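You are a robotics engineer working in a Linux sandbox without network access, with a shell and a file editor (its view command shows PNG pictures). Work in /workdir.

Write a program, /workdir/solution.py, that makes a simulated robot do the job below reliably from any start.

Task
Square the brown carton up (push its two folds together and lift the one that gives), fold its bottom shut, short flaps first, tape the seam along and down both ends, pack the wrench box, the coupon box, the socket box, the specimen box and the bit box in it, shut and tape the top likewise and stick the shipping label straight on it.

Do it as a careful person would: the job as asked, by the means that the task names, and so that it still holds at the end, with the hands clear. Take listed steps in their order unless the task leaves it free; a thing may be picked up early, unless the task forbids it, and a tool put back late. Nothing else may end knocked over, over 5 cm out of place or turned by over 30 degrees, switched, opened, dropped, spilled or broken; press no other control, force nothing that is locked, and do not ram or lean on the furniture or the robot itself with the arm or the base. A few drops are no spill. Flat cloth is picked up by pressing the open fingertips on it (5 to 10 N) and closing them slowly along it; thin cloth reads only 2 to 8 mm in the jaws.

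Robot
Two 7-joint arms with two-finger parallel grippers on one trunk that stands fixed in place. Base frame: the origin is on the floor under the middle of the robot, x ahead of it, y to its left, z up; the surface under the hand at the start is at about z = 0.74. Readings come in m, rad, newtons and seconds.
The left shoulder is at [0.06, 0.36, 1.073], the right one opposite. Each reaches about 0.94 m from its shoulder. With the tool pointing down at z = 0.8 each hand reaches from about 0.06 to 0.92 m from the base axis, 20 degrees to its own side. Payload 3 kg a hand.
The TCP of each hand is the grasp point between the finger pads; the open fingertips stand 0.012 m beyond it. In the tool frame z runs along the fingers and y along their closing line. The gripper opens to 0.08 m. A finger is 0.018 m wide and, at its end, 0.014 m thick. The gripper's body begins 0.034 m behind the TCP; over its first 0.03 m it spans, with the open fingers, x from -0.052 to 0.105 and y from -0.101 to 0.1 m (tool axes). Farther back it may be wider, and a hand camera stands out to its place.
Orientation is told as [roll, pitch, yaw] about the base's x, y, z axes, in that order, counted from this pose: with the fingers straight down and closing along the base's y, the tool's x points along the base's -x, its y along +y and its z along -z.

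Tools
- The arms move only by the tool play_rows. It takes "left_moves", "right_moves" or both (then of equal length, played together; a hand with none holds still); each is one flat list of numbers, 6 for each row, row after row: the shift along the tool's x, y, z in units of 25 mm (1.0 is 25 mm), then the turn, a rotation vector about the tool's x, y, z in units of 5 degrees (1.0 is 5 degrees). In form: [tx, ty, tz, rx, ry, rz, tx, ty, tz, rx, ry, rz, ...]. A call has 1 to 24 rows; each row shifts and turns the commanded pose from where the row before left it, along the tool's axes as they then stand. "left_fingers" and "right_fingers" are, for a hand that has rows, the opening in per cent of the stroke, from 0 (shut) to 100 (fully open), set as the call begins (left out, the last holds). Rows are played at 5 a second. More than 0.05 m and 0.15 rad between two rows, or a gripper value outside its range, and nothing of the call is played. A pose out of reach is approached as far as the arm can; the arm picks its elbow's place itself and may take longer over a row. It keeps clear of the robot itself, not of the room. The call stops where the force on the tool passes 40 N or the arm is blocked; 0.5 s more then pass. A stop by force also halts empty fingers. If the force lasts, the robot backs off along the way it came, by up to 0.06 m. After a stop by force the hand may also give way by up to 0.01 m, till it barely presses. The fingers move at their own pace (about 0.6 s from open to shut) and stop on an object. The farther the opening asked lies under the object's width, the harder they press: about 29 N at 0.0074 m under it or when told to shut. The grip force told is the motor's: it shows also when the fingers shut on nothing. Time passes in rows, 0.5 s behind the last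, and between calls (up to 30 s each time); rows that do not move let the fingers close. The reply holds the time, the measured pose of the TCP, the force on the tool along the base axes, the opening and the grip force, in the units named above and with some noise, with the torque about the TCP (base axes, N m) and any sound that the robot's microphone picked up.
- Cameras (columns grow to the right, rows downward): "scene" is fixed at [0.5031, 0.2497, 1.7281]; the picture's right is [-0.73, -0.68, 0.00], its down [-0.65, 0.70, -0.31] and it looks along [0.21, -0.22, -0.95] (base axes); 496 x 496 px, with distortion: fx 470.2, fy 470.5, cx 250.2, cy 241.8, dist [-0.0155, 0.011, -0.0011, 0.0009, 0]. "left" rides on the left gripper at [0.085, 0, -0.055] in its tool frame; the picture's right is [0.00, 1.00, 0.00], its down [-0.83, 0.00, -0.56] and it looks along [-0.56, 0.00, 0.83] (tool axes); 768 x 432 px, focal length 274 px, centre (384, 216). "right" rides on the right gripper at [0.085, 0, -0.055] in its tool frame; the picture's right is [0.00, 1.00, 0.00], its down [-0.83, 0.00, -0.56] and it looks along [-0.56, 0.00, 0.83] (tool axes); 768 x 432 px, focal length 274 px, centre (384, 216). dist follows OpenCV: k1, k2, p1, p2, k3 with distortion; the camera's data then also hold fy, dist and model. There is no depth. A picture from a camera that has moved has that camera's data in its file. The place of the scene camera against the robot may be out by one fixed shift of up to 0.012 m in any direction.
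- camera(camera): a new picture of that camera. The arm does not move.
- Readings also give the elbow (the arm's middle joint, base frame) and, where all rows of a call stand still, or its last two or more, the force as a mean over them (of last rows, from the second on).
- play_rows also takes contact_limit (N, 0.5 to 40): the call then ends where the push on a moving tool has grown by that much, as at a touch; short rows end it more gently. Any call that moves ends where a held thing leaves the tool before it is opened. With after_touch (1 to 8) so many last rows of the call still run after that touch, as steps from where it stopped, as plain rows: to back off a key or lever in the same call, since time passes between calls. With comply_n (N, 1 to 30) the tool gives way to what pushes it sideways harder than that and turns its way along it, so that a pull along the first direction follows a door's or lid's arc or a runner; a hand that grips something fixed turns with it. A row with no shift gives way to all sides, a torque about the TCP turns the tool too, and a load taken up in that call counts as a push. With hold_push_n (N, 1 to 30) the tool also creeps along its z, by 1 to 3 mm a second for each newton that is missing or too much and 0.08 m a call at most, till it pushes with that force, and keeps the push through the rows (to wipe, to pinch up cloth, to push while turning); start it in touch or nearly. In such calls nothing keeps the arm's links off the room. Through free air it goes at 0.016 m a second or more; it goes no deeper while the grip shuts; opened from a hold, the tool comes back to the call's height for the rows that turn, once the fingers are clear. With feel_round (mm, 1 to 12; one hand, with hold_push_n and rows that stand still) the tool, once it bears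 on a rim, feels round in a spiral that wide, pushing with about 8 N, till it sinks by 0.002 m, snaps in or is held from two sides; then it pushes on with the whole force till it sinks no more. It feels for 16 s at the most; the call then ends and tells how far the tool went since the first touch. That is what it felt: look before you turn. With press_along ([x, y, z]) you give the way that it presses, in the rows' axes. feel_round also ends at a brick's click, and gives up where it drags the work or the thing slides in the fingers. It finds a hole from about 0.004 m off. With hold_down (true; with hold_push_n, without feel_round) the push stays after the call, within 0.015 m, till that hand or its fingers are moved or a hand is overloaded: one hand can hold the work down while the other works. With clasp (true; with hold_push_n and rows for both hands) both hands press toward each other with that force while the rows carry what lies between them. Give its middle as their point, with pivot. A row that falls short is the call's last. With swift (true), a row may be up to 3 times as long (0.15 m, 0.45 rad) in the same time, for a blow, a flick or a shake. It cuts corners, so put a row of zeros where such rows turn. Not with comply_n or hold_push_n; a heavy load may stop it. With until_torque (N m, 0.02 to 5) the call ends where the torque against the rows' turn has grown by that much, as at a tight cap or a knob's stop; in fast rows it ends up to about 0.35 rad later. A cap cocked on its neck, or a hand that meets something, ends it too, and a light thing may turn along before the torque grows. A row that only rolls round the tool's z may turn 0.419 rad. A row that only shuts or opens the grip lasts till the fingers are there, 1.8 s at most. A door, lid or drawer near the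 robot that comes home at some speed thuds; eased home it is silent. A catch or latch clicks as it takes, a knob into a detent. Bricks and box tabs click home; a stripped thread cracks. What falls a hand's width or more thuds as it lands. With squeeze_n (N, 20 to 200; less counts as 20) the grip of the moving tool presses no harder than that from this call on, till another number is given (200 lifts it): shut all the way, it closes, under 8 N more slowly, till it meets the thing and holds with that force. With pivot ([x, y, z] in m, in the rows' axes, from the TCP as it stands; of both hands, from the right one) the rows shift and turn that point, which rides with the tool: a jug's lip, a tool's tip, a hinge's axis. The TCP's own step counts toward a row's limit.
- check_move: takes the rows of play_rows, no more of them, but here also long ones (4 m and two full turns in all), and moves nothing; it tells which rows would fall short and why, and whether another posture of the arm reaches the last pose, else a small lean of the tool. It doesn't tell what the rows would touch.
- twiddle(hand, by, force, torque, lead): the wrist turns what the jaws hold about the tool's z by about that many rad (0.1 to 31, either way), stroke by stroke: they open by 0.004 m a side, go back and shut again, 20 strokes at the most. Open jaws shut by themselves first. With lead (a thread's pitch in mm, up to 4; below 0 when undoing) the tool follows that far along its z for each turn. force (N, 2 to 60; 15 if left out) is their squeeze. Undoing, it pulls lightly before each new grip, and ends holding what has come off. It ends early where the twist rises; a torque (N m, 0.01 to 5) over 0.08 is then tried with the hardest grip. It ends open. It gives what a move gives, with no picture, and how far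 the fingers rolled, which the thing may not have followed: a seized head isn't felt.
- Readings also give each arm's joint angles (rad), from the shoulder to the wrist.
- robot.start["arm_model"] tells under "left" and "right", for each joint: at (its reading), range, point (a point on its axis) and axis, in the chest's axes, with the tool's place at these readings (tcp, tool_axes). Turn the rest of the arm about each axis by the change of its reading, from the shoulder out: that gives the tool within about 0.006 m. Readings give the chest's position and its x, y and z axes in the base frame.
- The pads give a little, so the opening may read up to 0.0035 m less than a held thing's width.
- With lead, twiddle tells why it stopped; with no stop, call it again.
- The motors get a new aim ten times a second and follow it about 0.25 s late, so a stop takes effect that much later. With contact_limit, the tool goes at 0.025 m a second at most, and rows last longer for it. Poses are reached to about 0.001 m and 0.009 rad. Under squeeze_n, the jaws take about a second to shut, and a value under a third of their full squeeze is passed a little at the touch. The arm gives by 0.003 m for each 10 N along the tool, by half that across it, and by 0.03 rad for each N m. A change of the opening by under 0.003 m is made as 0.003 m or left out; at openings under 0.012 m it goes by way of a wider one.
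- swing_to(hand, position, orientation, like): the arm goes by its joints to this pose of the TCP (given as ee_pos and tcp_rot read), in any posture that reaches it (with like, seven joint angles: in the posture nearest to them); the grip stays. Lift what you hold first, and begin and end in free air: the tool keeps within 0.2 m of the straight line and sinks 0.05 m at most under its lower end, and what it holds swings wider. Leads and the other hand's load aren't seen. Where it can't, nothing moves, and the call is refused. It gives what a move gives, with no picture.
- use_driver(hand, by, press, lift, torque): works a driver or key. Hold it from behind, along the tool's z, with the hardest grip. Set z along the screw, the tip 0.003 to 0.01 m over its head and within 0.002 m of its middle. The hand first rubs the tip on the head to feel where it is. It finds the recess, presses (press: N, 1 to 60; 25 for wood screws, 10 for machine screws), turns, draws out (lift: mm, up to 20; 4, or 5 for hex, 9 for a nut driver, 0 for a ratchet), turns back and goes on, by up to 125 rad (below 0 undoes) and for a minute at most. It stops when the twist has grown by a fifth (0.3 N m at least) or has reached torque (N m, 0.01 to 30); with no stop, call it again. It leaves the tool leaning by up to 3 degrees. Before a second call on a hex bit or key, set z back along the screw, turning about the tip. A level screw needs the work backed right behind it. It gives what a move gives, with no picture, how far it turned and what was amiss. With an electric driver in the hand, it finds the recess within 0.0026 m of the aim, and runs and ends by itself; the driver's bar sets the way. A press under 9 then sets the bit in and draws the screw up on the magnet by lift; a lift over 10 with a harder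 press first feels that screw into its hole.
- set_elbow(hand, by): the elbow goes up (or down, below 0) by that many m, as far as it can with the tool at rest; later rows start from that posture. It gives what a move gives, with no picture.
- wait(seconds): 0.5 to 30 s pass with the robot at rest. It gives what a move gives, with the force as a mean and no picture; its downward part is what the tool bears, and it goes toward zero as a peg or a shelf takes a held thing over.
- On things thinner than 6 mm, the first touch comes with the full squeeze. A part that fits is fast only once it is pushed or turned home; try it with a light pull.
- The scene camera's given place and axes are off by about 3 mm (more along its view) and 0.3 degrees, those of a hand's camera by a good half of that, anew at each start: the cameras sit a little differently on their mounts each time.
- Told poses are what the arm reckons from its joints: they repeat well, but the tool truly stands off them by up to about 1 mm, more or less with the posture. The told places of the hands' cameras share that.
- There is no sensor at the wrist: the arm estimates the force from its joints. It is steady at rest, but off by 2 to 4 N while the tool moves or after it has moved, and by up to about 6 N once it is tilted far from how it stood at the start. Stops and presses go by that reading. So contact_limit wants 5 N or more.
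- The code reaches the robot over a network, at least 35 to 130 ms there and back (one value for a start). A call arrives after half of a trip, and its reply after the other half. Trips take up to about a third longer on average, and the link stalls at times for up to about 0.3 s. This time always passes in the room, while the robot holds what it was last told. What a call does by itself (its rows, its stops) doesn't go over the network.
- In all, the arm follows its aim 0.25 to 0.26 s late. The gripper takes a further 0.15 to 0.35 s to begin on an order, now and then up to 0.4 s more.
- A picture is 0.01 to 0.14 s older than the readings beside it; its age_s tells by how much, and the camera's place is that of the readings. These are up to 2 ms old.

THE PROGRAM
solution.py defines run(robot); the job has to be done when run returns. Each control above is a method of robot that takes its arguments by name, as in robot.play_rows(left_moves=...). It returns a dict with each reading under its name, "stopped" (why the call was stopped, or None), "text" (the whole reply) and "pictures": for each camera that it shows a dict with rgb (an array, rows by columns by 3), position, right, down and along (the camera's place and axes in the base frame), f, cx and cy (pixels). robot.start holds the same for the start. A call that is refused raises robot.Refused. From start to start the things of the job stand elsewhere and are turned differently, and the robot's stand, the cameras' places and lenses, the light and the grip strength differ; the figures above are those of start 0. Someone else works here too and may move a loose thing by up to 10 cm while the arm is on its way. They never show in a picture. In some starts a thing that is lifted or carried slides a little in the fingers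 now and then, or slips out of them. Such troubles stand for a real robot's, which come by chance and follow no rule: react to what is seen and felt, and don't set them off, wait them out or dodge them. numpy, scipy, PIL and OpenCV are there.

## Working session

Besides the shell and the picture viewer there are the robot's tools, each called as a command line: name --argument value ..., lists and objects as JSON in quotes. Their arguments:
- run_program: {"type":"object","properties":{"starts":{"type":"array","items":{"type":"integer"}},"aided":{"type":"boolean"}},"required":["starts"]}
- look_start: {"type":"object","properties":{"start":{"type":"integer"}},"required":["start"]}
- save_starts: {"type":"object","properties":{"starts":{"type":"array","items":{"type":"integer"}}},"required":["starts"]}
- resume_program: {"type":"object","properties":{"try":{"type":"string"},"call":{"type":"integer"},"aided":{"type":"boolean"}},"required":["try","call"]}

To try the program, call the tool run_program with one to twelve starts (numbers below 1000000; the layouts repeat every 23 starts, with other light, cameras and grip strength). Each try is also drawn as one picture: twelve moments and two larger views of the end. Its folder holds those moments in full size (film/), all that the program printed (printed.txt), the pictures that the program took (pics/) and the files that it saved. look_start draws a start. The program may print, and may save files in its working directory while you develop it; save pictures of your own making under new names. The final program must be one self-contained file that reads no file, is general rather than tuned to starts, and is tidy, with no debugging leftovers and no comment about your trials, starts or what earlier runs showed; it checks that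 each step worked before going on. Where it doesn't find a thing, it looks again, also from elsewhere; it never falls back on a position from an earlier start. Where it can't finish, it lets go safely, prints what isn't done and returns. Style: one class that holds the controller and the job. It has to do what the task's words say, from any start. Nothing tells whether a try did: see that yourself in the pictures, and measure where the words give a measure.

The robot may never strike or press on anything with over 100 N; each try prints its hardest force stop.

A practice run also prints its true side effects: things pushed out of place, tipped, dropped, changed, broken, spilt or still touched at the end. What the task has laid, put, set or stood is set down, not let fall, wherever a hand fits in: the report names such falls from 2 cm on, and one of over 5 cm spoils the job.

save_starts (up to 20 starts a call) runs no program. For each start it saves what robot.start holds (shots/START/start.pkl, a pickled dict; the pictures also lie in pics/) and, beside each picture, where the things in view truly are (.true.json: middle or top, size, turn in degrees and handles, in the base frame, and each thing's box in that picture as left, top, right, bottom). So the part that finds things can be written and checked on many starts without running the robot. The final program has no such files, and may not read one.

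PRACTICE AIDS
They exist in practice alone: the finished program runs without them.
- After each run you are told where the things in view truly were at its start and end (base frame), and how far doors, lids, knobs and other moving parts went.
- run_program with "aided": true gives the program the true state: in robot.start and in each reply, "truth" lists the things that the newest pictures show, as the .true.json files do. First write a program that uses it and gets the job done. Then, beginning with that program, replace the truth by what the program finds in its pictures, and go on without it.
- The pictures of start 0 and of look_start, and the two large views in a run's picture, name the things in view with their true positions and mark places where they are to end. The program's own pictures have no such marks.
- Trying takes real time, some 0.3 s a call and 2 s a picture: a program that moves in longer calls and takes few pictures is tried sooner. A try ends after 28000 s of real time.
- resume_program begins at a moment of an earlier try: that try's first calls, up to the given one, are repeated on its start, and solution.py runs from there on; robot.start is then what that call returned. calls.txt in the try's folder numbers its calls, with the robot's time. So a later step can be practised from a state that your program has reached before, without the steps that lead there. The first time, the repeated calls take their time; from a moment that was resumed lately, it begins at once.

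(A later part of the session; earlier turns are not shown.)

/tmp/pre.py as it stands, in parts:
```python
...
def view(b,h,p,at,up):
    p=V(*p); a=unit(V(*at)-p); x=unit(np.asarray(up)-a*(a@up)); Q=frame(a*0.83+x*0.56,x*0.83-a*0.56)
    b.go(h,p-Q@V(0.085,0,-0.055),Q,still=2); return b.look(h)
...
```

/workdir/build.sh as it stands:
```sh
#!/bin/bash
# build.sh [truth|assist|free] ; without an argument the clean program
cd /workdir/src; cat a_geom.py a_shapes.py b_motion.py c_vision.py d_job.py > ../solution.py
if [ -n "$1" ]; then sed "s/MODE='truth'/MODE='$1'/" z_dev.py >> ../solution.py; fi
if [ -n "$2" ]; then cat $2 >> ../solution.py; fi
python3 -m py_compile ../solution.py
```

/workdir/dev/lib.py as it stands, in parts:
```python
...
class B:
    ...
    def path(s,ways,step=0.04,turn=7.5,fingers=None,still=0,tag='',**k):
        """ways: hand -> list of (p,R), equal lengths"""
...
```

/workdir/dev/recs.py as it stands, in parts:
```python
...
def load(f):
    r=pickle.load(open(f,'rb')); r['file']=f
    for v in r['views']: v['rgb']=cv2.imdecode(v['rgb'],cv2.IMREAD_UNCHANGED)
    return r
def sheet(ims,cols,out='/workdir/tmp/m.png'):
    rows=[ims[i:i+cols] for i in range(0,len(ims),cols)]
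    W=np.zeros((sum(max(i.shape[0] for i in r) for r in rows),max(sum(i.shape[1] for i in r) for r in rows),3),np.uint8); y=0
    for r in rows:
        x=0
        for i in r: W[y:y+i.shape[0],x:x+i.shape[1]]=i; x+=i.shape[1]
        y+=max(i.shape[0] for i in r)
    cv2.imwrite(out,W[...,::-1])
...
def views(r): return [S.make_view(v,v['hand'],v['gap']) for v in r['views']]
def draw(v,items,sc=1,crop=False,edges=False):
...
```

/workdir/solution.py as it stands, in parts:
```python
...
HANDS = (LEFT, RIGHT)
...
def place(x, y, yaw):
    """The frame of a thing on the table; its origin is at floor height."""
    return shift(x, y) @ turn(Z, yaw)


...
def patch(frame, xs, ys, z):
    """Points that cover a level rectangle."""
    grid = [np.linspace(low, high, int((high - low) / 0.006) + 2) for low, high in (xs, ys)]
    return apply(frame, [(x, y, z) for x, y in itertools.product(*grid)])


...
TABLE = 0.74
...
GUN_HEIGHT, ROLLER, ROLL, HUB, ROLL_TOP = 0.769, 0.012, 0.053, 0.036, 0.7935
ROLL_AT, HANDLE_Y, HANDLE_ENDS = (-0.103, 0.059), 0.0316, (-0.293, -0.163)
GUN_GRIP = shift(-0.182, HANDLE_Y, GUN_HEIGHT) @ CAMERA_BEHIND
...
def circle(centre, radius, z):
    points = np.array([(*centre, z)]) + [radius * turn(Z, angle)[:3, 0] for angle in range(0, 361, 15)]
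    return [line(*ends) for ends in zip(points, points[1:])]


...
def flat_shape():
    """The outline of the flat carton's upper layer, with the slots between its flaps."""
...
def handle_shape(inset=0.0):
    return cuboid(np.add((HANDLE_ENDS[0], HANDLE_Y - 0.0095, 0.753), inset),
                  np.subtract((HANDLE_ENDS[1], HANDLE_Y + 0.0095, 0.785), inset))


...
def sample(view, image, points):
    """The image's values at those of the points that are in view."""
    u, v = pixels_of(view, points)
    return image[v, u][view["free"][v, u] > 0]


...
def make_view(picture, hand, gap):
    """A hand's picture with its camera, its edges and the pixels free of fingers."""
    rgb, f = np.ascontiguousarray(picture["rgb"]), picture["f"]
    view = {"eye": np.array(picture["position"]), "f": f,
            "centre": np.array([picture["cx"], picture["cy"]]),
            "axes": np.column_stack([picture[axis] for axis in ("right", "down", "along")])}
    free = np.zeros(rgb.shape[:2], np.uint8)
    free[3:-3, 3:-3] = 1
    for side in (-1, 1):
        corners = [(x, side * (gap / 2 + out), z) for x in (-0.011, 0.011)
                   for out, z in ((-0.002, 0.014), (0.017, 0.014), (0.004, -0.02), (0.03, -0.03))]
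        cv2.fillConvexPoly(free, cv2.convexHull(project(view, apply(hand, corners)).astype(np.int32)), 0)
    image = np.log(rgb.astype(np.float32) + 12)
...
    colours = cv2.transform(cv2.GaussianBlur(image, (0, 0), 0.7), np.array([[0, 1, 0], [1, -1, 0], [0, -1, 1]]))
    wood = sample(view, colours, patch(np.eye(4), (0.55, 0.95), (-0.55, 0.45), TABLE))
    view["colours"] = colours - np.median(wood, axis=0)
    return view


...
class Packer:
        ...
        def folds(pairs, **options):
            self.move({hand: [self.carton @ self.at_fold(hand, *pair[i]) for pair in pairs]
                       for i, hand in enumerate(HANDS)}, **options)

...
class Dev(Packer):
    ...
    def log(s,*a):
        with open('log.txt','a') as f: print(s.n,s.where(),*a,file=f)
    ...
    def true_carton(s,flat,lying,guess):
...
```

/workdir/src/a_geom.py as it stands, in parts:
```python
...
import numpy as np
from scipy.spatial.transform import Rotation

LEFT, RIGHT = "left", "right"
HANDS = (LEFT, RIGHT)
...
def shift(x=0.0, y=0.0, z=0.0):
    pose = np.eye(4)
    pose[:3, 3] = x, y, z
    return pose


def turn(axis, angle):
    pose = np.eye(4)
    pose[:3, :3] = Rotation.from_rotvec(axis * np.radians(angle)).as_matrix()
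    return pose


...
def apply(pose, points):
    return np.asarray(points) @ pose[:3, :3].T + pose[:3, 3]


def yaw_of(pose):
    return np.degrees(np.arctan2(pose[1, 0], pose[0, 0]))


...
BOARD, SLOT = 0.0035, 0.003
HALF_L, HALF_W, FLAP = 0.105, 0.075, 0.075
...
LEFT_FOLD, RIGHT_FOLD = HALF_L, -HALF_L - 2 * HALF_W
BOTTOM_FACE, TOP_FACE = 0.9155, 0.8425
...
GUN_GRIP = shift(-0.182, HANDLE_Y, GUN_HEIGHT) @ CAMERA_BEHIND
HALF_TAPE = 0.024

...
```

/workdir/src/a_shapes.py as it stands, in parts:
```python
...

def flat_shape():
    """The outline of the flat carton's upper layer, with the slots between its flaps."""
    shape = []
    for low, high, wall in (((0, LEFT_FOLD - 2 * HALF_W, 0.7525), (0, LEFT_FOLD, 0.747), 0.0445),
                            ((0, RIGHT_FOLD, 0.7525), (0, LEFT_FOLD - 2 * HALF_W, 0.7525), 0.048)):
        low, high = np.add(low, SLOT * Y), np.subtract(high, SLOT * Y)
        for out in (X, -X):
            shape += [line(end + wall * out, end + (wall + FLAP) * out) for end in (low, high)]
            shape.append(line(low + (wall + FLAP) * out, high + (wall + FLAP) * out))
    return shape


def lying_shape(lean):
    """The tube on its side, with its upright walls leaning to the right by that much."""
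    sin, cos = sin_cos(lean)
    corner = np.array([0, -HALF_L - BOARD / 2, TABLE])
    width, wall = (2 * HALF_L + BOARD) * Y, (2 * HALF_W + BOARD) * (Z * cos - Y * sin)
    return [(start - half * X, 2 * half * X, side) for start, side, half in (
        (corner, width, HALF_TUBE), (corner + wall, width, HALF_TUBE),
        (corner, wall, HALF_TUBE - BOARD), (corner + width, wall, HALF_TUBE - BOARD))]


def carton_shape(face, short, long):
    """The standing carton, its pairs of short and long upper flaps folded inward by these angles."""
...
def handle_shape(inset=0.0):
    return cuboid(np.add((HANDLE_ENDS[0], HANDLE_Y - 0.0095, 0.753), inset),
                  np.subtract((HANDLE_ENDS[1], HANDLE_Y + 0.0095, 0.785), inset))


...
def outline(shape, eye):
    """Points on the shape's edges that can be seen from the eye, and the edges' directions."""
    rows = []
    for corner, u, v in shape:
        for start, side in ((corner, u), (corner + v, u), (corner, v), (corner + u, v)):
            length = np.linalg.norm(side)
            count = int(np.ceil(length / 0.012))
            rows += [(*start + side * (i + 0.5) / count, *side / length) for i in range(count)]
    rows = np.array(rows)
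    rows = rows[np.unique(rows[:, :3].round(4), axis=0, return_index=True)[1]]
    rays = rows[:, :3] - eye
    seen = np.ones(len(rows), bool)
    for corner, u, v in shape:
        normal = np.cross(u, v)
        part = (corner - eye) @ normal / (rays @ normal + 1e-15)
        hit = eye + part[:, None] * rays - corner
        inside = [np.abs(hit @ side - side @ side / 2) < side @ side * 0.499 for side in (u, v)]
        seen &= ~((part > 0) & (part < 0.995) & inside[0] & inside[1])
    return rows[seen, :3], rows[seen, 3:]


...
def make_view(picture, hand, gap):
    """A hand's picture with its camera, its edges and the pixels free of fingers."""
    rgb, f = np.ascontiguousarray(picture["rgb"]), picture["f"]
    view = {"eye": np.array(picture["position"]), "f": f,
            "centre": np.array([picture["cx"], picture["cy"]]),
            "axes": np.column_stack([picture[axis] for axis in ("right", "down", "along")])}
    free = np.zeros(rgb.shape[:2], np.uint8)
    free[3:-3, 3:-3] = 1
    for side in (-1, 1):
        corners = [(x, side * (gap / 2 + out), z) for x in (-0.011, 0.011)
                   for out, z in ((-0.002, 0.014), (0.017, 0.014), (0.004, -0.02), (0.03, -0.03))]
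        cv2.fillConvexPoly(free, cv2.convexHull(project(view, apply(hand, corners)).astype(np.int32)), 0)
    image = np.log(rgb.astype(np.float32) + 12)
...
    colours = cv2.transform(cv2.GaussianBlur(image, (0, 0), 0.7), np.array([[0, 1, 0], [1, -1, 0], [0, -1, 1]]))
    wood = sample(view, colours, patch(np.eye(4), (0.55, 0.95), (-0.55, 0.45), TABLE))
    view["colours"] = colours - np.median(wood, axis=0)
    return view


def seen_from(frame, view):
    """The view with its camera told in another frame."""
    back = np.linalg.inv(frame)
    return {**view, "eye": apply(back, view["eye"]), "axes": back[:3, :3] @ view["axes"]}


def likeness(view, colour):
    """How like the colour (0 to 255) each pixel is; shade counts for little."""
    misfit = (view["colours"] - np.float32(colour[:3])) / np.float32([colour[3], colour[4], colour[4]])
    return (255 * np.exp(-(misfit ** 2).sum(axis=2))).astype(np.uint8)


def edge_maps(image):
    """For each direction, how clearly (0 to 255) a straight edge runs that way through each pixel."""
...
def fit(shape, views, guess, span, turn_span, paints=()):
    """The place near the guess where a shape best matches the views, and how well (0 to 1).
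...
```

run_program --starts '[9,0,3,7]' --aided true

```text
start 9: the program ran to its end; ended at 206 s after 94 calls; force stops 0; side effects: sp carton back bottom is still touched; sp carton front bottom is still touched; sp gun is still touched; picture: runs/049_start9/film.png
truly, at the start (base frame, m): brown carton middle [0.72, -0.01, 0.742], turned -90.0 degrees; wrench box middle [0.755, 0.295, 0.751], turned 1.0 degrees; brown carton inside top [0.678, -0.01, 0.818], turned -90.0 degrees; coupon box middle [0.71, 0.195, 0.752], turned -92.0 degrees; socket box middle [0.625, 0.195, 0.756], turned -87.0 degrees; specimen box middle [0.79, 0.195, 0.755], turned -86.0 degrees; bit box middle [0.87, 0.195, 0.754], turned -93.0 degrees; shipping label middle [0.893, -0.345, 0.815], turned -90.0 degrees; brown carton back bottom flap middle [0.634, -0.16, 0.751], turned to 0.0 degrees (shut 90.0, open 0.0); brown carton back wall middle [0.72, -0.16, 0.751], turned to 178.0 degrees (shut 90.0, open 0.0); brown carton left bottom flap middle [0.638, 0.02, 0.748], turned to 0.0 degrees (shut 90.0, open 0.0); brown carton front bottom flap middle [0.634, -0.01, 0.742], turned to 0.0 degrees (shut 90.0, open 0.0); brown carton left wall middle [0.72, 0.02, 0.748], turned to 2.0 degrees (shut 90.0, open 0.0); brown carton back top flap middle [0.806, -0.16, 0.751], turned to 0.0 degrees (shut 90.0, open 0.0)
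truly, at the end (base frame, m): brown carton middle [0.678, 0.012, 0.864], turned 178.0 degrees; wrench box middle [0.755, 0.295, 0.751], turned 1.0 degrees; brown carton inside top [0.676, -0.065, 0.906], turned 178.0 degrees; coupon box middle [0.71, 0.195, 0.752], turned -92.0 degrees; socket box middle [0.625, 0.195, 0.756], turned -87.0 degrees; specimen box middle [0.79, 0.195, 0.755], turned -86.0 degrees; bit box middle [0.87, 0.195, 0.754], turned -93.0 degrees; shipping label middle [0.893, -0.345, 0.815], turned -90.0 degrees; brown carton right bottom flap middle [0.606, -0.064, 0.907], turned to 91.1 degrees (shut 90.0, open 0.0); red tape gun middle [0.783, -0.476, 1.038], turned 10.0 degrees; brown carton back bottom flap middle [0.672, -0.104, 0.912], turned to 89.8 degrees (shut 90.0, open 0.0); brown carton right wall middle [0.567, -0.062, 0.864], turned to 88.9 degrees (shut 90.0, open 0.0); brown carton front bottom flap middle [0.677, -0.027, 0.912], turned to 90.0 degrees (shut 90.0, open 0.0); brown carton back wall middle [0.671, -0.142, 0.864], turned to 91.1 degrees (shut 90.0, open 0.0); brown carton left bottom flap middle [0.743, -0.067, 0.907], turned to 91.3 degrees (shut 90.0, open 0.0); brown carton right top flap middle [0.568, -0.062, 0.781], turned to 0.0 degrees (shut 90.0, open 0.0)
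truly, parts that move: brown carton back bottom flap turns from 90 (shut) to 0 (open) degrees: 0 at the start, -2.2 to 90.1 on the way, 89.8 at the end; brown carton back wall turns from 90 (shut) to 0 (open) degrees: 178 at the start, 45 to 178 on the way, 91.1 at the end; brown carton left bottom flap turns from 90 (shut) to 0 (open) degrees: 0 at the start, 0 to 151.2 on the way, 91.3 at the end; brown carton front bottom flap turns from 90 (shut) to 0 (open) degrees: 0 at the start, 0 to 90.3 on the way, 90 at the end; brown carton left wall turns from 90 (shut) to 0 (open) degrees: 2 at the start, 2 to 96.3 on the way, 89 at the end; brown carton back top flap turns from 90 (shut) to 0 (open) degrees: 0 at the start, 0 to 1.4 on the way, 1.1 at the end; brown carton left top flap turns from 90 (shut) to 0 (open) degrees: 0 at the start, 0 to 0 on the way, -0 at the end; brown carton front top flap turns from 90 (shut) to 0 (open) degrees: 0 at the start, 0 to 0.9 on the way, 0.8 at the end
88 gun in hand False [15 52] [0.0 0.0 0.0] [0.0 0.0 0.0]
90 gun in hand False [16 54] [0.0 0.0 0.0] [0.0 0.0 0.0]
92 gun in hand False [18 55] [0.0 0.0 0.0] [0.0 0.0 0.0]
94 gun in hand False [19 53] [0.0 0.0 0.0] [0.0 0.0 0.0]
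FAILED 94 RuntimeError('the gun in the hand is not to be seen') ['do_job:1065', 'tape_seam:854', 'take_gun:821', 'search:500']

start 0: the program ran to its end; ended at 202 s after 94 calls; force stops 0; side effects: sp carton back bottom is still touched; sp carton front bottom is still touched; sp gun is still touched; picture: runs/049_start0/film.png
truly, at the start (base frame, m): brown carton middle [0.681, -0.005, 0.742], turned -91.0 degrees; wrench box middle [0.759, 0.342, 0.751], turned -6.0 degrees; brown carton inside top [0.639, -0.004, 0.818], turned -91.0 degrees; coupon box middle [0.698, 0.168, 0.752], turned -103.0 degrees; socket box middle [0.621, 0.214, 0.756], turned -81.0 degrees; specimen box middle [0.769, 0.22, 0.755], turned -82.0 degrees; bit box middle [0.856, 0.149, 0.754], turned -96.0 degrees; shipping label middle [0.939, -0.351, 0.815], turned -96.0 degrees; brown carton back bottom flap middle [0.593, -0.154, 0.751], turned to 0.0 degrees (shut 90.0, open 0.0); brown carton back wall middle [0.679, -0.155, 0.751], turned to 178.0 degrees (shut 90.0, open 0.0); brown carton back top flap middle [0.766, -0.156, 0.751], turned to 0.0 degrees (shut 90.0, open 0.0); brown carton front bottom flap middle [0.595, -0.004, 0.742], turned to 0.0 degrees (shut 90.0, open 0.0); brown carton left bottom flap middle [0.599, 0.026, 0.748], turned to 0.0 degrees (shut 90.0, open 0.0); brown carton left wall middle [0.682, 0.025, 0.748], turned to 2.0 degrees (shut 90.0, open 0.0); red tape gun middle [0.739, -0.422, 0.769], turned 26.0 degrees; brown carton front top flap middle [0.768, -0.006, 0.742], turned to 0.0 degrees (shut 90.0, open 0.0)
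truly, at the end (base frame, m): brown carton middle [0.678, 0.009, 0.864], turned 178.0 degrees; wrench box middle [0.759, 0.342, 0.751], turned -6.0 degrees; brown carton inside top [0.675, -0.068, 0.906], turned 178.0 degrees; coupon box middle [0.698, 0.168, 0.752], turned -103.0 degrees; socket box middle [0.621, 0.214, 0.756], turned -81.0 degrees; specimen box middle [0.769, 0.22, 0.755], turned -82.0 degrees; bit box middle [0.856, 0.149, 0.754], turned -96.0 degrees; shipping label middle [0.939, -0.351, 0.815], turned -96.0 degrees; brown carton right bottom flap middle [0.605, -0.066, 0.908], turned to 90.3 degrees (shut 90.0, open 0.0); red tape gun middle [0.779, -0.421, 1.039], turned 25.0 degrees; brown carton back bottom flap middle [0.671, -0.107, 0.912], turned to 89.5 degrees (shut 90.0, open 0.0); brown carton right wall middle [0.567, -0.064, 0.864], turned to 88.9 degrees (shut 90.0, open 0.0); brown carton front bottom flap middle [0.676, -0.03, 0.912], turned to 89.6 degrees (shut 90.0, open 0.0); brown carton back wall middle [0.67, -0.145, 0.864], turned to 91.1 degrees (shut 90.0, open 0.0); brown carton left bottom flap middle [0.742, -0.07, 0.908], turned to 90.8 degrees (shut 90.0, open 0.0); brown carton right top flap middle [0.567, -0.064, 0.781], turned to 0.0 degrees (shut 90.0, open 0.0)
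truly, parts that move: brown carton back bottom flap turns from 90 (shut) to 0 (open) degrees: 0 at the start, -2.2 to 89.5 on the way, 89.5 at the end; brown carton back wall turns from 90 (shut) to 0 (open) degrees: 178 at the start, 45 to 178 on the way, 91.1 at the end; brown carton back top flap turns from 90 (shut) to 0 (open) degrees: 0 at the start, 0 to 1.1 on the way, 1 at the end; brown carton front bottom flap turns from 90 (shut) to 0 (open) degrees: 0 at the start, 0 to 89.6 on the way, 89.6 at the end; brown carton left bottom flap turns from 90 (shut) to 0 (open) degrees: 0 at the start, 0 to 150.3 on the way, 90.8 at the end; brown carton left wall turns from 90 (shut) to 0 (open) degrees: 2 at the start, 2 to 97.4 on the way, 88.9 at the end; brown carton front top flap turns from 90 (shut) to 0 (open) degrees: 0 at the start, 0 to 0.6 on the way, 0.6 at the end; brown carton left top flap turns from 90 (shut) to 0 (open) degrees: 0 at the start, 0 to 0 on the way, -0 at the end
88 gun in hand False [12 63] [0.0 0.0 0.0] [0.0 0.0 0.0]
90 gun in hand False [11 62] [0.0 0.0 0.0] [0.0 0.0 0.0]
92 gun in hand False [11 62] [0.0 0.0 0.0] [0.0 0.0 0.0]
94 gun in hand False [11 62] [0.0 0.0 0.0] [0.0 0.0 0.0]
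FAILED 94 RuntimeError('the gun in the hand is not to be seen') ['do_job:1065', 'tape_seam:854', 'take_gun:821', 'search:500']

start 3: the program ran to its end; ended at 34 s after 18 calls; force stops 1, the hardest at 40 N; side effects: none; picture: runs/049_start3/film.png
truly, at the start (base frame, m): brown carton middle [0.662, 0.001, 0.742], turned -89.0 degrees; wrench box middle [0.759, 0.273, 0.751], turned 1.0 degrees; brown carton inside top [0.62, 0.0, 0.818], turned -89.0 degrees; coupon box middle [0.714, 0.175, 0.752], turned -77.0 degrees; socket box middle [0.638, 0.181, 0.756], turned -87.0 degrees; specimen box middle [0.794, 0.185, 0.755], turned -90.0 degrees; bit box middle [0.89, 0.154, 0.754], turned -86.0 degrees; shipping label middle [0.882, -0.305, 0.815], turned -117.0 degrees; brown carton back wall middle [0.665, -0.149, 0.751], turned to 178.0 degrees (shut 90.0, open 0.0); brown carton back top flap middle [0.752, -0.147, 0.751], turned to 0.0 degrees (shut 90.0, open 0.0); brown carton back bottom flap middle [0.579, -0.151, 0.751], turned to 0.0 degrees (shut 90.0, open 0.0); brown carton left bottom flap middle [0.578, 0.029, 0.748], turned to 0.0 degrees (shut 90.0, open 0.0); brown carton left wall middle [0.661, 0.031, 0.748], turned to 2.0 degrees (shut 90.0, open 0.0); brown carton front top flap middle [0.748, 0.003, 0.742], turned to 0.0 degrees (shut 90.0, open 0.0); brown carton front bottom flap middle [0.575, -0.001, 0.742], turned to 0.0 degrees (shut 90.0, open 0.0); brown carton left top flap middle [0.743, 0.033, 0.748], turned to 0.0 degrees (shut 90.0, open 0.0)
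truly, at the end (base frame, m): brown carton middle [0.699, -0.039, 0.742], turned -90.0 degrees; wrench box middle [0.759, 0.273, 0.751], turned 1.0 degrees; brown carton inside top [0.657, -0.039, 0.818], turned -90.0 degrees; coupon box middle [0.714, 0.175, 0.752], turned -77.0 degrees; socket box middle [0.638, 0.181, 0.756], turned -87.0 degrees; specimen box middle [0.794, 0.185, 0.755], turned -90.0 degrees; bit box middle [0.89, 0.154, 0.754], turned -86.0 degrees; shipping label middle [0.882, -0.305, 0.815], turned -117.0 degrees; brown carton right wall middle [0.699, -0.219, 0.744], turned to 2.0 degrees (shut 90.0, open 0.0); brown carton left wall middle [0.699, -0.009, 0.748], turned to 2.0 degrees (shut 90.0, open 0.0); brown carton back wall middle [0.699, -0.189, 0.751], turned to 178.0 degrees (shut 90.0, open 0.0); brown carton right top flap middle [0.782, -0.219, 0.744], turned to 0.0 degrees (shut 90.0, open 0.0); brown carton right bottom flap middle [0.617, -0.219, 0.744], turned to -0.0 degrees (shut 90.0, open 0.0); brown carton left top flap middle [0.782, -0.009, 0.748], turned to 0.0 degrees (shut 90.0, open 0.0); brown carton left bottom flap middle [0.617, -0.008, 0.748], turned to 0.0 degrees (shut 90.0, open 0.0); brown carton back top flap middle [0.786, -0.189, 0.751], turned to 0.0 degrees (shut 90.0, open 0.0)
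truly, parts that move: brown carton back wall turns from 90 (shut) to 0 (open) degrees: 178 at the start, 178 to 178 on the way, 178 at the end; brown carton back top flap turns from 90 (shut) to 0 (open) degrees: 0 at the start, 0 to 0 on the way, 0 at the end; brown carton back bottom flap turns from 90 (shut) to 0 (open) degrees: 0 at the start, 0 to 0 on the way, 0 at the end; brown carton left bottom flap turns from 90 (shut) to 0 (open) degrees: 0 at the start, 0 to 0 on the way, 0 at the end; brown carton left wall turns from 90 (shut) to 0 (open) degrees: 2 at the start, 2 to 2 on the way, 2 at the end; brown carton front top flap turns from 90 (shut) to 0 (open) degrees: 0 at the start, 0 to 0.1 on the way, 0.1 at the end; brown carton front bottom flap turns from 90 (shut) to 0 (open) degrees: 0 at the start, 0 to 0.1 on the way, 0.1 at the end; brown carton left top flap turns from 90 (shut) to 0 (open) degrees: 0 at the start, 0 to 0 on the way, 0 at the end
18 raise_walls:667 stopped in row 4 (left hand): the force on the tool passed its limit at 40 N (the readings are from after the stop); the commanded pose is now the measured one
FAILED 18 RuntimeError('the move was stopped: stopped in row 4 (left hand): the force on the tool passed its limit at 40 N (the readings are from after the stop); the commanded pose is now the measured one') ['do_job:1063', 'square_up:692', 'raise_walls:667', 'folds:649']

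start 7: the program ran to its end; ended at 201 s after 93 calls; force stops 0; side effects: sp carton back bottom is still touched; sp carton front bottom is still touched; sp gun is still touched; picture: runs/049_start7/film.png
truly, at the start (base frame, m): brown carton middle [0.69, -0.053, 0.742], turned -65.0 degrees; wrench box middle [0.796, 0.321, 0.751], turned -22.0 degrees; brown carton inside top [0.652, -0.071, 0.818], turned -65.0 degrees; coupon box middle [0.721, 0.204, 0.752], turned -77.0 degrees; socket box middle [0.613, 0.258, 0.756], turned -108.0 degrees; specimen box middle [0.795, 0.171, 0.755], turned -85.0 degrees; bit box middle [0.901, 0.129, 0.754], turned -84.0 degrees; shipping label middle [0.872, -0.319, 0.815], turned -102.0 degrees; brown carton back bottom flap middle [0.677, -0.226, 0.751], turned to 0.0 degrees (shut 90.0, open 0.0); brown carton back wall middle [0.755, -0.189, 0.751], turned to 178.0 degrees (shut 90.0, open 0.0); brown carton front bottom flap middle [0.612, -0.09, 0.742], turned to 0.0 degrees (shut 90.0, open 0.0); brown carton left bottom flap middle [0.603, -0.061, 0.748], turned to 0.0 degrees (shut 90.0, open 0.0); brown carton back top flap middle [0.833, -0.151, 0.751], turned to 0.0 degrees (shut 90.0, open 0.0); brown carton left wall middle [0.677, -0.026, 0.748], turned to 2.0 degrees (shut 90.0, open 0.0); label feeder middle [0.904, -0.326, 0.777], turned -102.0 degrees; brown carton front top flap middle [0.768, -0.016, 0.742], turned to 0.0 degrees (shut 90.0, open 0.0)
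truly, at the end (base frame, m): brown carton middle [0.681, 0.013, 0.864], turned 178.0 degrees; wrench box middle [0.796, 0.321, 0.751], turned -22.0 degrees; brown carton inside top [0.678, -0.064, 0.906], turned 178.0 degrees; coupon box middle [0.721, 0.204, 0.752], turned -77.0 degrees; socket box middle [0.613, 0.258, 0.756], turned -108.0 degrees; specimen box middle [0.795, 0.171, 0.755], turned -85.0 degrees; bit box middle [0.901, 0.129, 0.754], turned -84.0 degrees; shipping label middle [0.872, -0.319, 0.815], turned -102.0 degrees; brown carton right bottom flap middle [0.607, -0.062, 0.908], turned to 90.8 degrees (shut 90.0, open 0.0); red tape gun middle [0.866, -0.505, 1.038], turned 9.0 degrees; brown carton front bottom flap middle [0.679, -0.025, 0.912], turned to 89.8 degrees (shut 90.0, open 0.0); brown carton back bottom flap middle [0.672, -0.102, 0.912], turned to 89.8 degrees (shut 90.0, open 0.0); brown carton right wall middle [0.569, -0.059, 0.864], turned to 88.3 degrees (shut 90.0, open 0.0); brown carton back wall middle [0.671, -0.14, 0.864], turned to 91.7 degrees (shut 90.0, open 0.0); brown carton left bottom flap middle [0.744, -0.065, 0.906], turned to 93.9 degrees (shut 90.0, open 0.0); brown carton right top flap middle [0.569, -0.059, 0.781], turned to -0.0 degrees (shut 90.0, open 0.0)
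truly, parts that move: brown carton back bottom flap turns from 90 (shut) to 0 (open) degrees: 0 at the start, -2.1 to 90.1 on the way, 89.8 at the end; brown carton back wall turns from 90 (shut) to 0 (open) degrees: 178 at the start, 45 to 178 on the way, 91.7 at the end; brown carton front bottom flap turns from 90 (shut) to 0 (open) degrees: 0 at the start, 0 to 90.1 on the way, 89.8 at the end; brown carton left bottom flap turns from 90 (shut) to 0 (open) degrees: 0 at the start, 0 to 155.6 on the way, 93.9 at the end; brown carton back top flap turns from 90 (shut) to 0 (open) degrees: 0 at the start, 0 to 10.6 on the way, 1.1 at the end; brown carton left wall turns from 90 (shut) to 0 (open) degrees: 2 at the start, 2 to 95.8 on the way, 88.4 at the end; brown carton front top flap turns from 90 (shut) to 0 (open) degrees: 0 at the start, 0 to 0.8 on the way, 0.6 at the end; brown carton left top flap turns from 90 (shut) to 0 (open) degrees: 0 at the start, 0 to 0 on the way, 0 at the end
14 raise_walls:663 carton ok [21] [0.682 -0.015] 2.9 moved [2 5] err [-0.5 8.0] -0.1d
88 gun in hand False [11 65] [0.0 0.0 0.0] [0.0 0.0 0.0]
90 gun in hand False [11 63] [0.0 0.0 0.0] [0.0 0.0 0.0]
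92 gun in hand False [14 65] [0.0 0.0 0.0] [0.0 0.0 0.0]
93 take_gun:821 right hand out of reach, approached as far as the arm can: row 3 (row 3: the arm is stretched; short by 0.009 m and 0.0 rad)
FAILED 93 RuntimeError('the right hand fell short of its pose') ['do_job:1065', 'tape_seam:854', 'take_gun:821', 'search:496']
```

```bash
cd /workdir; sed -n 667p runs/049_start3/solution.py; tail -7 runs/049_start3/log.txt | cut -c1-230; grep -h -E "carton (ok|NOT)" runs/049_start{7,0}/log.txt | sed -E 's/(back|front|left|right)\.[bt]:-?0 ?//g' | cut -c1-170; cat > tmp/v9.py <<'E'
import sys,time; sys.path.insert(0,'/workdir/dev')
from recs import *
from solution import *
ims=[]
for f in ('049_start9/look_088','049_start7/look_088'):
    r=load(glob.glob(f'/workdir/runs/{f}*')[0]); v=views(r)[0]; H=r['views'][0]['hand']; print(r['T'].get('red tape gun'),H[:3,3])
    sh=handle_shape()+circle(ROLL_AT,HUB,ROLL_TOP)+circle(ROLL_AT,ROLL,ROLL_TOP)
    ims.append(draw(v,[(sh,H@np.linalg.inv(GUN_GRIP),(0,255,255))],1))
sheet(ims,2)
E
python3 tmp/v9.py
```

```text
        folds([((left - 0.002, 0.7425), (right + 0.003, 0.748))], step=0.005, settle=2)
13 raise_walls:663 look left
14 raise_walls:663 look right
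14 raise_walls:663 carton ok [24] [0.699 -0.037] 0.0 moved [-1 2] err [0.0 1.5] 0.0d back.b:0 back.t:0 back.w:178 front.b:0 front.t:0 left.b:0 left.t:0 left.w:2 right.b:-0 right.t:0 right.w:2
15 raise_walls:664 30s l e[0.2 0.8 -0.8] F[-0 1 1] g40.0 q[0.0 0.8 0.4 1.6 -0.3 0.7 -1.0] r e[-0.7 -0.5 0.4] F[-1 -1 1] g40.0 q[-0.3 0.7 0.3 1.9 -0.1 0.6 -1.5]
16 raise_walls:665 32s l e[0.3 0.0 -0.6] F[0 1 0] g40.0 q[0.0 0.9 0.4 1.6 -0.3 0.7 -1.0] r e[0.1 -0.6 0.7] F[-1 -0 0] g40.0 q[-0.2 0.8 0.3 1.8 -0.2 0.6 -1.5]
17 raise_walls:666 33s l e[0.1 0.4 0.1] F[-2 0 4] g40.0 q[0.0 0.9 0.4 1.6 -0.3 0.6 -1.0] r e[-0.1 -0.7 0.4] F[0 -1 0] g40.0 q[-0.2 0.8 0.3 1.8 -0.2 0.6 -1.5]
18 raise_walls:667 34s l e[0.7 8.8 0.1] F[0 -1 1] g40.0 q[0.0 0.9 0.4 1.6 -0.3 0.7 -1.0] r e[0.5 -9.9 -0.3] F[0 -1 0] g40.0 q[-0.2 0.8 0.3 1.8 -0.2 0.6 -1.4] stopped in row 4 (left hand): the force on the tool passed its limit at 
3 survey:584 carton ok [21] [0.687 -0.051] 25.3 moved [-23 -41] err [-3.0 1.5] 0.3d back.w:178 left.w:2
6 drag_flat:638 carton ok [17] [0.690 -0.053] 25.3 moved [2 -2] err [-0.5 -0.5] 0.3d back.w:178 left.w:2
14 raise_walls:663 carton ok [21] [0.682 -0.015] 2.9 moved [2 5] err [-0.5 8.0] -0.1d back.w:178 left.w:2 right.w:2
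31 square_up:694 carton ok [19] [11] [11] [0.681 -0.049] 2.9 moved [-4 4] err [-4.1 0.5] -0.0d back.w:89 left.w:91 right.w:91
43 stand_up:734 carton ok [20] [0.647 -0.059] 90.0 moved [-18 1] err [-2.1 0.1] 0.2d back.w:90 left.w:90 right.w:90
53 fold_bottom_short_flaps:764 carton ok [22] [20] [20] [0.649 -0.057] 89.6 moved [2 3] err [-0.1 2.8] -0.2d back.w:90 left.b:94 left.w:90 right.b:91 right.w:90
65 turn_lengthwise:784 carton ok [19] [0.675 -0.061] -2.2 moved [3 4] err [0.2 3.8] -1.4d back.w:92 front.t:1 left.b:94 left.w:88 right.b:91 right.w:88
73 fold_bottom_long_flaps:797 carton ok [21] [18] [18] [0.676 -0.060] -2.6 moved [1 1] err [0.1 3.2] 0.2d back.b:52 back.t:1 back.w:92 front.b:52 left.b:94 left.w:88 righ
79 tape_seam:852 carton ok [17] [0.673 -0.064] -2.2 moved [-3 -4] err [-2.6 -0.5] 0.8d back.b:90 back.w:92 front.b:90 front.t:1 left.b:94 right.b:91 right.w:88
3 survey:584 carton ok [26] [0.682 -0.004] -1.1 moved [-28 6] err [1.0 1.0] -0.1d back.w:178 left.w:2
6 drag_flat:638 carton ok [20] [0.684 -0.004] -0.6 moved [2 0] err [3.0 1.0] 0.4d back.w:178 left.w:2
14 raise_walls:663 carton ok [25] [0.618 -0.041] 0.2 moved [-2 -1] err [-1.5 0.0] 0.2d back.w:178 left.w:2 right.w:2
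31 square_up:694 carton ok [20] [12] [11] [0.616 -0.077] 0.4 moved [-2 2] err [-2.9 -2.1] -0.0d back.w:89 left.w:91 right.w:91
43 stand_up:734 carton ok [21] [0.672 -0.062] 89.6 moved [7 -2] err [1.2 -2.2] -0.1d back.w:89 left.w:91 right.w:91
53 fold_bottom_short_flaps:764 carton ok [23] [21] [21] [0.671 -0.064] 89.8 moved [-1 -2] err [1.0 -1.2] 0.3d back.w:90 left.b:91 left.w:90 right.b:90 right.w:90
65 turn_lengthwise:784 carton ok [20] [0.674 -0.065] -2.0 moved [2 0] err [1.0 -0.3] -1.0d back.w:92 left.b:91 left.w:88 right.b:90 right.w:88
73 fold_bottom_long_flaps:797 carton ok [22] [19] [18] [0.675 -0.068] -2.0 moved [1 -3] err [1.1 0.2] 0.5d back.b:52 back.w:91 front.b:52 left.b:91 left.w:89 right.b:90 r
79 tape_seam:852 carton ok [19] [0.675 -0.068] -2.4 moved [0 -1] err [2.2 0.4] 0.1d back.b:89 back.t:1 back.w:91 front.b:89 left.b:91 right.b:90 right.w:89
{'name': 'red tape gun', 'centre': [0.744, -0.476, 0.969], 'size': [0.307, 0.125, 0.058], 'yaw': 9.0, 'tilt': 0, 'foot_top_z': [0.94, 0.998], 'handles': [[0.654, -0.509, 0.969]]} [ 0.7039 -0.5008  0.9698]
{'name': 'red tape gun', 'centre': [0.836, -0.506, 0.969], 'size': [0.307, 0.125, 0.058], 'yaw': 9.0, 'tilt': 0, 'foot_top_z': [0.939, 0.998], 'handles': [[0.746, -0.538, 0.969]]} [ 0.796  -0.5298  0.9697]
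```

View /workdir/tmp/m.png

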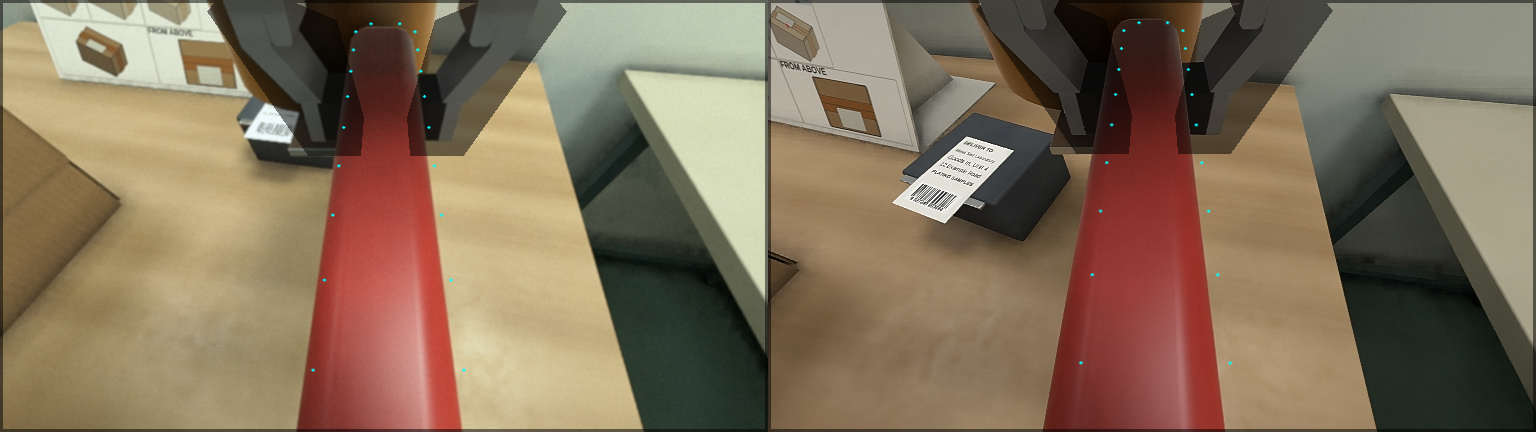

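```bash
cd /workdir; cat > tmp/v9.py <<'E'
import sys,time; sys.path.insert(0,'/workdir/dev')
from recs import *
from solution import *
np.set_printoptions(precision=2,suppress=True,linewidth=200)
for h in HANDS:
  o=[]
  for f in sorted(glob.glob('/workdir/runs/049_start7/look_*')):
    r=load(f); w=r['views'][0]
    if w['camera']!=h: continue
    c=np.log(w['rgb']+12.); v=dict(eye=w['position'],f=w['f'],centre=np.array([w['cx'],w['cy']]),axes=np.column_stack([w[a] for a in('right','down','along')]),free=np.pad(np.ones((426,762)),3))
    m=np.median(sample(v,c,patch(np.eye(4),(0.55,0.95),(-0.55,0.45),TABLE)),0); o.append(f'{m[1]:.2f},{m[0]-m[1]:.2f},{m[2]-m[1]:.2f}/{w["rgb"].mean():.0f}')
  print(h,*o)
ims=[]
for f in ('049_start7/look_013','049_start7/look_014'):
    r=load(glob.glob(f'/workdir/runs/{f}*')[0]); v=views(r)[0]
    ims.append(draw(v,[(flat_shape(),place(.682,-.015,2.9),(0,255,255)),(flat_shape(),place(.6825,-.023,3),(255,0,0))],2,True))
sheet(ims,2)
E
python3 tmp/v9.py
```

```text
left 5.06,0.15,-0.27/136 4.97,0.12,-0.23/115 4.88,0.15,-0.27/109 4.78,0.16,-0.28/106 4.60,0.18,-0.30/119 4.77,0.17,-0.27/112 4.62,0.17,-0.30/123 4.74,0.16,-0.28/114 4.36,0.15,-0.30/110
right 4.88,0.19,-0.29/115 4.78,0.15,-0.30/101 4.68,0.18,-0.29/88 4.69,0.18,-0.31/95 4.49,0.22,-0.35/91 4.74,0.18,-0.28/97 4.45,0.21,-0.31/94 4.66,0.18,-0.28/96 4.75,0.20,-0.30/100 4.75,0.23,-0.25/99 4.81,0.22,-0.25/102 4.78,0.24,-0.25/102 4.68,0.33,-0.23/103
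```

View /workdir/tmp/m.png

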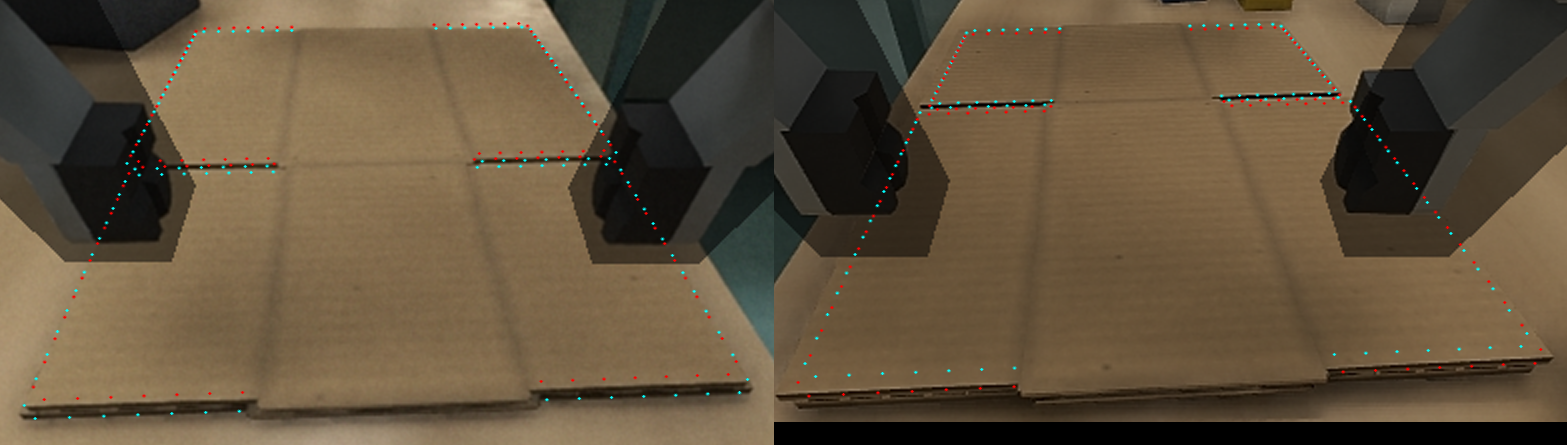

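```bash
cd /workdir; python3 - <<'E'
s=open('src/a_shapes.py').read()
a=s.index('def flat_shape'); b=s.index('def lying_shape')
s=s[:a]+'''def flat_shape():
    """The four upper flaps of the flat carton, with the layer under them at the folds."""
    slot = np.array([0, LEFT_FOLD - 2 * HALF_W, 0.7525])
    shape = []
    for fold, wall in (((0, LEFT_FOLD, 0.7475), 0.0445), ((0, RIGHT_FOLD, 0.7525), 0.048)):
        inset = np.copysign(SLOT, fold[1]) * Y
        for out in (X, -X):
            corner = fold - inset + wall * out
            shape += [(corner, FLAP * out, slot - fold + 2 * inset),
                      (corner, FLAP * out, (TABLE - fold[2]) * Z)]
    return shape


'''+s[b:]
s=s.replace('''            length = np.linalg.norm(side)
            count = int(np.ceil(length / 0.012))
''','''            length, ray = np.linalg.norm(side), start + side / 2 - eye
            count = int(np.ceil(np.linalg.norm(np.cross(side, ray)) / (ray @ ray) / 0.03))
''')
s=s.replace('''    image = np.log(rgb.astype(np.float32) + 12)
    view.update(rgb=rgb, free=free, edges=edge_maps(image))
    colours = cv2.transform(cv2.GaussianBlur(image, (0, 0), 0.7), np.array([[0, 1, 0], [1, -1, 0], [0, -1, 1]]))
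    wood = sample(view, colours, patch(np.eye(4), (0.55, 0.95), (-0.55, 0.45), TABLE))
    view["colours"] = colours - np.median(wood, axis=0)
    return view
''','''    image = np.log(rgb.astype(np.float32) + 12)
    colours = cv2.GaussianBlur(image, (0, 0), 0.7) @ np.float32([[0, 1, 0], [1, -1, -1], [0, 0, 1]])
    return {**view, "rgb": rgb, "free": free, "edges": edge_maps(image), "colours": colours}
''')
s=s.replace('''    misfit = (view["colours"] - np.float32(colour[:3])) / np.float32([colour[3], colour[4], colour[4]])
''','''    wood = sample(view, view["colours"], patch(np.eye(4), (0.55, 0.95), (-0.55, 0.45), TABLE))
    misfit = (view["colours"] - np.median(wood, axis=0) - colour[:3]) / (colour[3], colour[4], colour[4])
''')
a=s.index('def seen_from'); b=s.index('def likeness')
s=s[:a]+'''def held_handle(view, hand):
    """The frame, in the hand's axes, of the front end of the red handle between its pads.

    The handle's width in each row of the picture tells how far from the camera it is there.
    """
    red = cv2.morphologyEx(np.uint8(view["colours"][..., 1] > 0.55), cv2.MORPH_CLOSE, np.ones((3, 99)))
    patches = cv2.connectedComponents(red)[1]
    u, v = view["centre"].astype(int)
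    widths = (patches == patches[v, u]).sum(axis=1)
    rows = np.flatnonzero(widths > 25)
    if not red[v, u] or len(rows) < 250:
        return None
    eye, (_, down, along) = apply(np.linalg.inv(hand), view["eye"]), view["axes"].T @ hand[:3, :3]
    rays = along + np.outer(rows - view["centre"][1], down) / view["f"]
    points = eye + rays * (view["f"] * HANDLE_WIDTH / widths[rows])[:, None]
    slope, level_z = theilslopes(points[:-40, 2], points[:-40, 0])[:2]
    depth = (level_z + slope * eye[0] - eye[2]) / (rays[-1, 2] - slope * rays[-1, 0])
    return shift(*eye + depth * rays[-1]) @ turn(Y, -np.degrees(np.arctan(slope)))


'''+s[b:]
s=s.replace('HANDLE_Y - 0.0095','HANDLE_Y - HANDLE_WIDTH / 2').replace('HANDLE_Y + 0.0095','HANDLE_Y + HANDLE_WIDTH / 2')
open('src/a_shapes.py','w').write(s)
s=open('src/a_geom.py').read()
s=s.replace('HALF_TAPE = 0.024','HANDLE_WIDTH, HALF_TAPE = 0.019, 0.024').replace('import Rotation\n','import Rotation\nfrom scipy.stats import theilslopes\n')
open('src/a_geom.py','w').write(s)
E
./build.sh dev
cat > tmp/v10.py <<'E'
import sys,time; sys.path.insert(0,'/workdir/dev')
from recs import *
from solution import *
import solution as S
np.set_printoptions(precision=1,suppress=True,linewidth=200)
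if sys.argv[1]=='gun':
  for f in sorted(glob.glob('/workdir/runs/049*/look_*take_gun*')):
    r=load(f); v=views(r)[0]; H=held_handle(v,r['views'][0]['hand']); print(f[18:33],None if H is None else (H[:3,3]*1e3,np.degrees(np.arcsin(H[0,2])).round(2)))
else:
  class R: start=pickle.load(open('/workdir/shots/9/start.pkl','rb'))
  s=Dev(R); B=BOTTOM_FACE
  SH=dict(survey=flat_shape(),drag_flat=flat_shape(),raise_walls=flat_shape(),square_up=lying_shape(0),stand_up=carton_shape(B,0,0),fold_bottom_short_flaps=carton_shape(B,92,0),turn_lengthwise=carton_shape(B,92,0),fold_bottom_long_flaps=carton_shape(B,92,52),tape_seam=carton_shape(B,90,90))
  for k,sh in SH.items():
    o=[]
    for run in sorted(glob.glob('/workdir/runs/049*')):
        fs=sorted(glob.glob(f'{run}/look_*_{k}.pkl'))[:2]
        if len(fs)<2: continue
        rs=[load(f) for f in fs]; V=[views(r)[0] for r in rs]; s.T=rs[1]['T']; t=s.true_carton(k in('survey','drag_flat','raise_walls'),k=='square_up',rs[1]['carton'])
        p,q=fit(sh,V,t,0.02,4); o.append(f'{q[0]*100:.0f} {(p-t)[:2,3]*1e3} {yaw_of(p)-yaw_of(t):.1f}')
    print(k,*o,sep=' | ',flush=True)
E
export OMP_NUM_THREADS=1; (python3 tmp/v10.py gun > tmp/o1 & python3 tmp/v10.py c; wait; cat tmp/o1)
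```

```text
survey | 24 [0.5 0.5] -0.0 | 23 [-1.  0.] 0.4 | 22 [-2.   1.5] 0.3 | 23 [-1.5 -0.5] -0.2
drag_flat | 15 [4.5 1. ] 0.3 | 13 [ 0.5 -1. ] 0.6 | 13 [-0.5 -0.5] 0.3 | 14 [2.5 0. ] 0.1
raise_walls | 21 [-0.5  0.5] 0.6 | 22 [2.  1.5] -0.2 | 19 [0.5 3.5] -0.1 | 21 [ 1.  -0.5] 0.1
square_up | 21 [-3. -3.] 0.5 | 20 [-4.  1.] -0.2 | 25 [-1. -1.] 0.5
stand_up | 20 [ 1. -2.] -0.0 | 19 [-2.   1.5] 0.2 | 22 [-1.  -0.5] -0.0
fold_bottom_short_flaps | 24 [ 0.5 -1. ] 0.2 | 22 [-0.5  3. ] -0.2 | 26 [-1. -0.] -0.0
turn_lengthwise | 20 [ 1.  -0.5] -0.9 | 19 [-1.5  1.5] 0.0 | 22 [-1.5  0.5] -1.1
fold_bottom_long_flaps | 22 [ 1.5 -0. ] 0.4 | 22 [0.5 3. ] 0.2 | 27 [-1. -0.] 0.4
tape_seam | 19 [2.  0.5] 0.2 | 18 [-3.5 -1. ] -0.7 | 23 [-0.5 -0.5] 0.2
start0/look_082 None
start0/look_088 (array([ 10.4,  -0.5, -18.8]), np.float64(0.59))
start0/look_090 (array([ 10.5,  -0.5, -18.5]), np.float64(0.6))
start0/look_092 (array([ 10.6,  -0.3, -18.7]), np.float64(0.82))
start0/look_094 (array([ 10.6,  -0.5, -19. ]), np.float64(0.56))
start7/look_082 None
start7/look_088 (array([  6.4,   0.6, -16.6]), np.float64(1.88))
start7/look_090 (array([  8.7,   0.1, -16.6]), np.float64(1.98))
start7/look_092 (array([  7.4,   0.4, -15.8]), np.float64(2.34))
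start9/look_082 None
start9/look_088 (array([  5.9,   0.6, -12.9]), np.float64(1.89))
start9/look_090 (array([  6.5,   0.6, -12.7]), np.float64(1.82))
start9/look_092 (array([  6.8,   0.9, -12.4]), np.float64(2.16))
start9/look_094 (array([  6.9,   0.9, -13.1]), np.float64(1.62))
```

```bash
cd /workdir; sed -i 's/np.uint8(view\["colours"\]\[..., 1\] > 0.55), cv2.MORPH_CLOSE, np.ones((3, 99)))/np.uint8(view["colours"][..., 1:].sum(axis=2) > 0.25), cv2.MORPH_OPEN, np.ones((3, 3)))/' src/a_shapes.py; ./build.sh dev; python3 tmp/v10.py gun; cat > tmp/v9.py <<'E'
import sys,time; sys.path.insert(0,'/workdir/dev')
from recs import *
from solution import *
ims=[]
for f in ('049_start9/look_088','049_start7/look_088','049_start0/look_088'):
    r=load(glob.glob(f'/workdir/runs/{f}*')[0]); v=views(r)[0]
    ims+=[v['rgb'][:,260:500],np.repeat(np.uint8(np.clip(v['colours'][:,260:500,1:].sum(2)*250+64,0,255))[...,None],3,2)]
sheet(ims,6)
E
python3 tmp/v9.py
```

```text
start0/look_082 None
start0/look_088 (array([  2.2,  -0.5, -19.9]), np.float64(-0.3))
start0/look_090 (array([  3.9,  -0.5, -20.1]), np.float64(-0.65))
start0/look_092 (array([  1.8,  -0.3, -20. ]), np.float64(-0.29))
start0/look_094 (array([  4.3,  -0.5, -20.7]), np.float64(-0.78))
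start7/look_082 None
start7/look_088 (array([ -9.2,   0.6, -17.6]), np.float64(0.93))
start7/look_090 (array([ -7.7,   0.1, -17.6]), np.float64(0.99))
start7/look_092 (array([ -9.6,   0.4, -16.8]), np.float64(1.32))
start9/look_082 None
start9/look_088 (array([ -7.7,   0.6, -13.5]), np.float64(1.01))
start9/look_090 (array([ -4. ,   0.6, -13.9]), np.float64(0.63))
start9/look_092 (array([ -9.3,   0.9, -12.7]), np.float64(1.36))
start9/look_094 (array([ -3. ,   0.9, -14.8]), np.float64(0.12))
```

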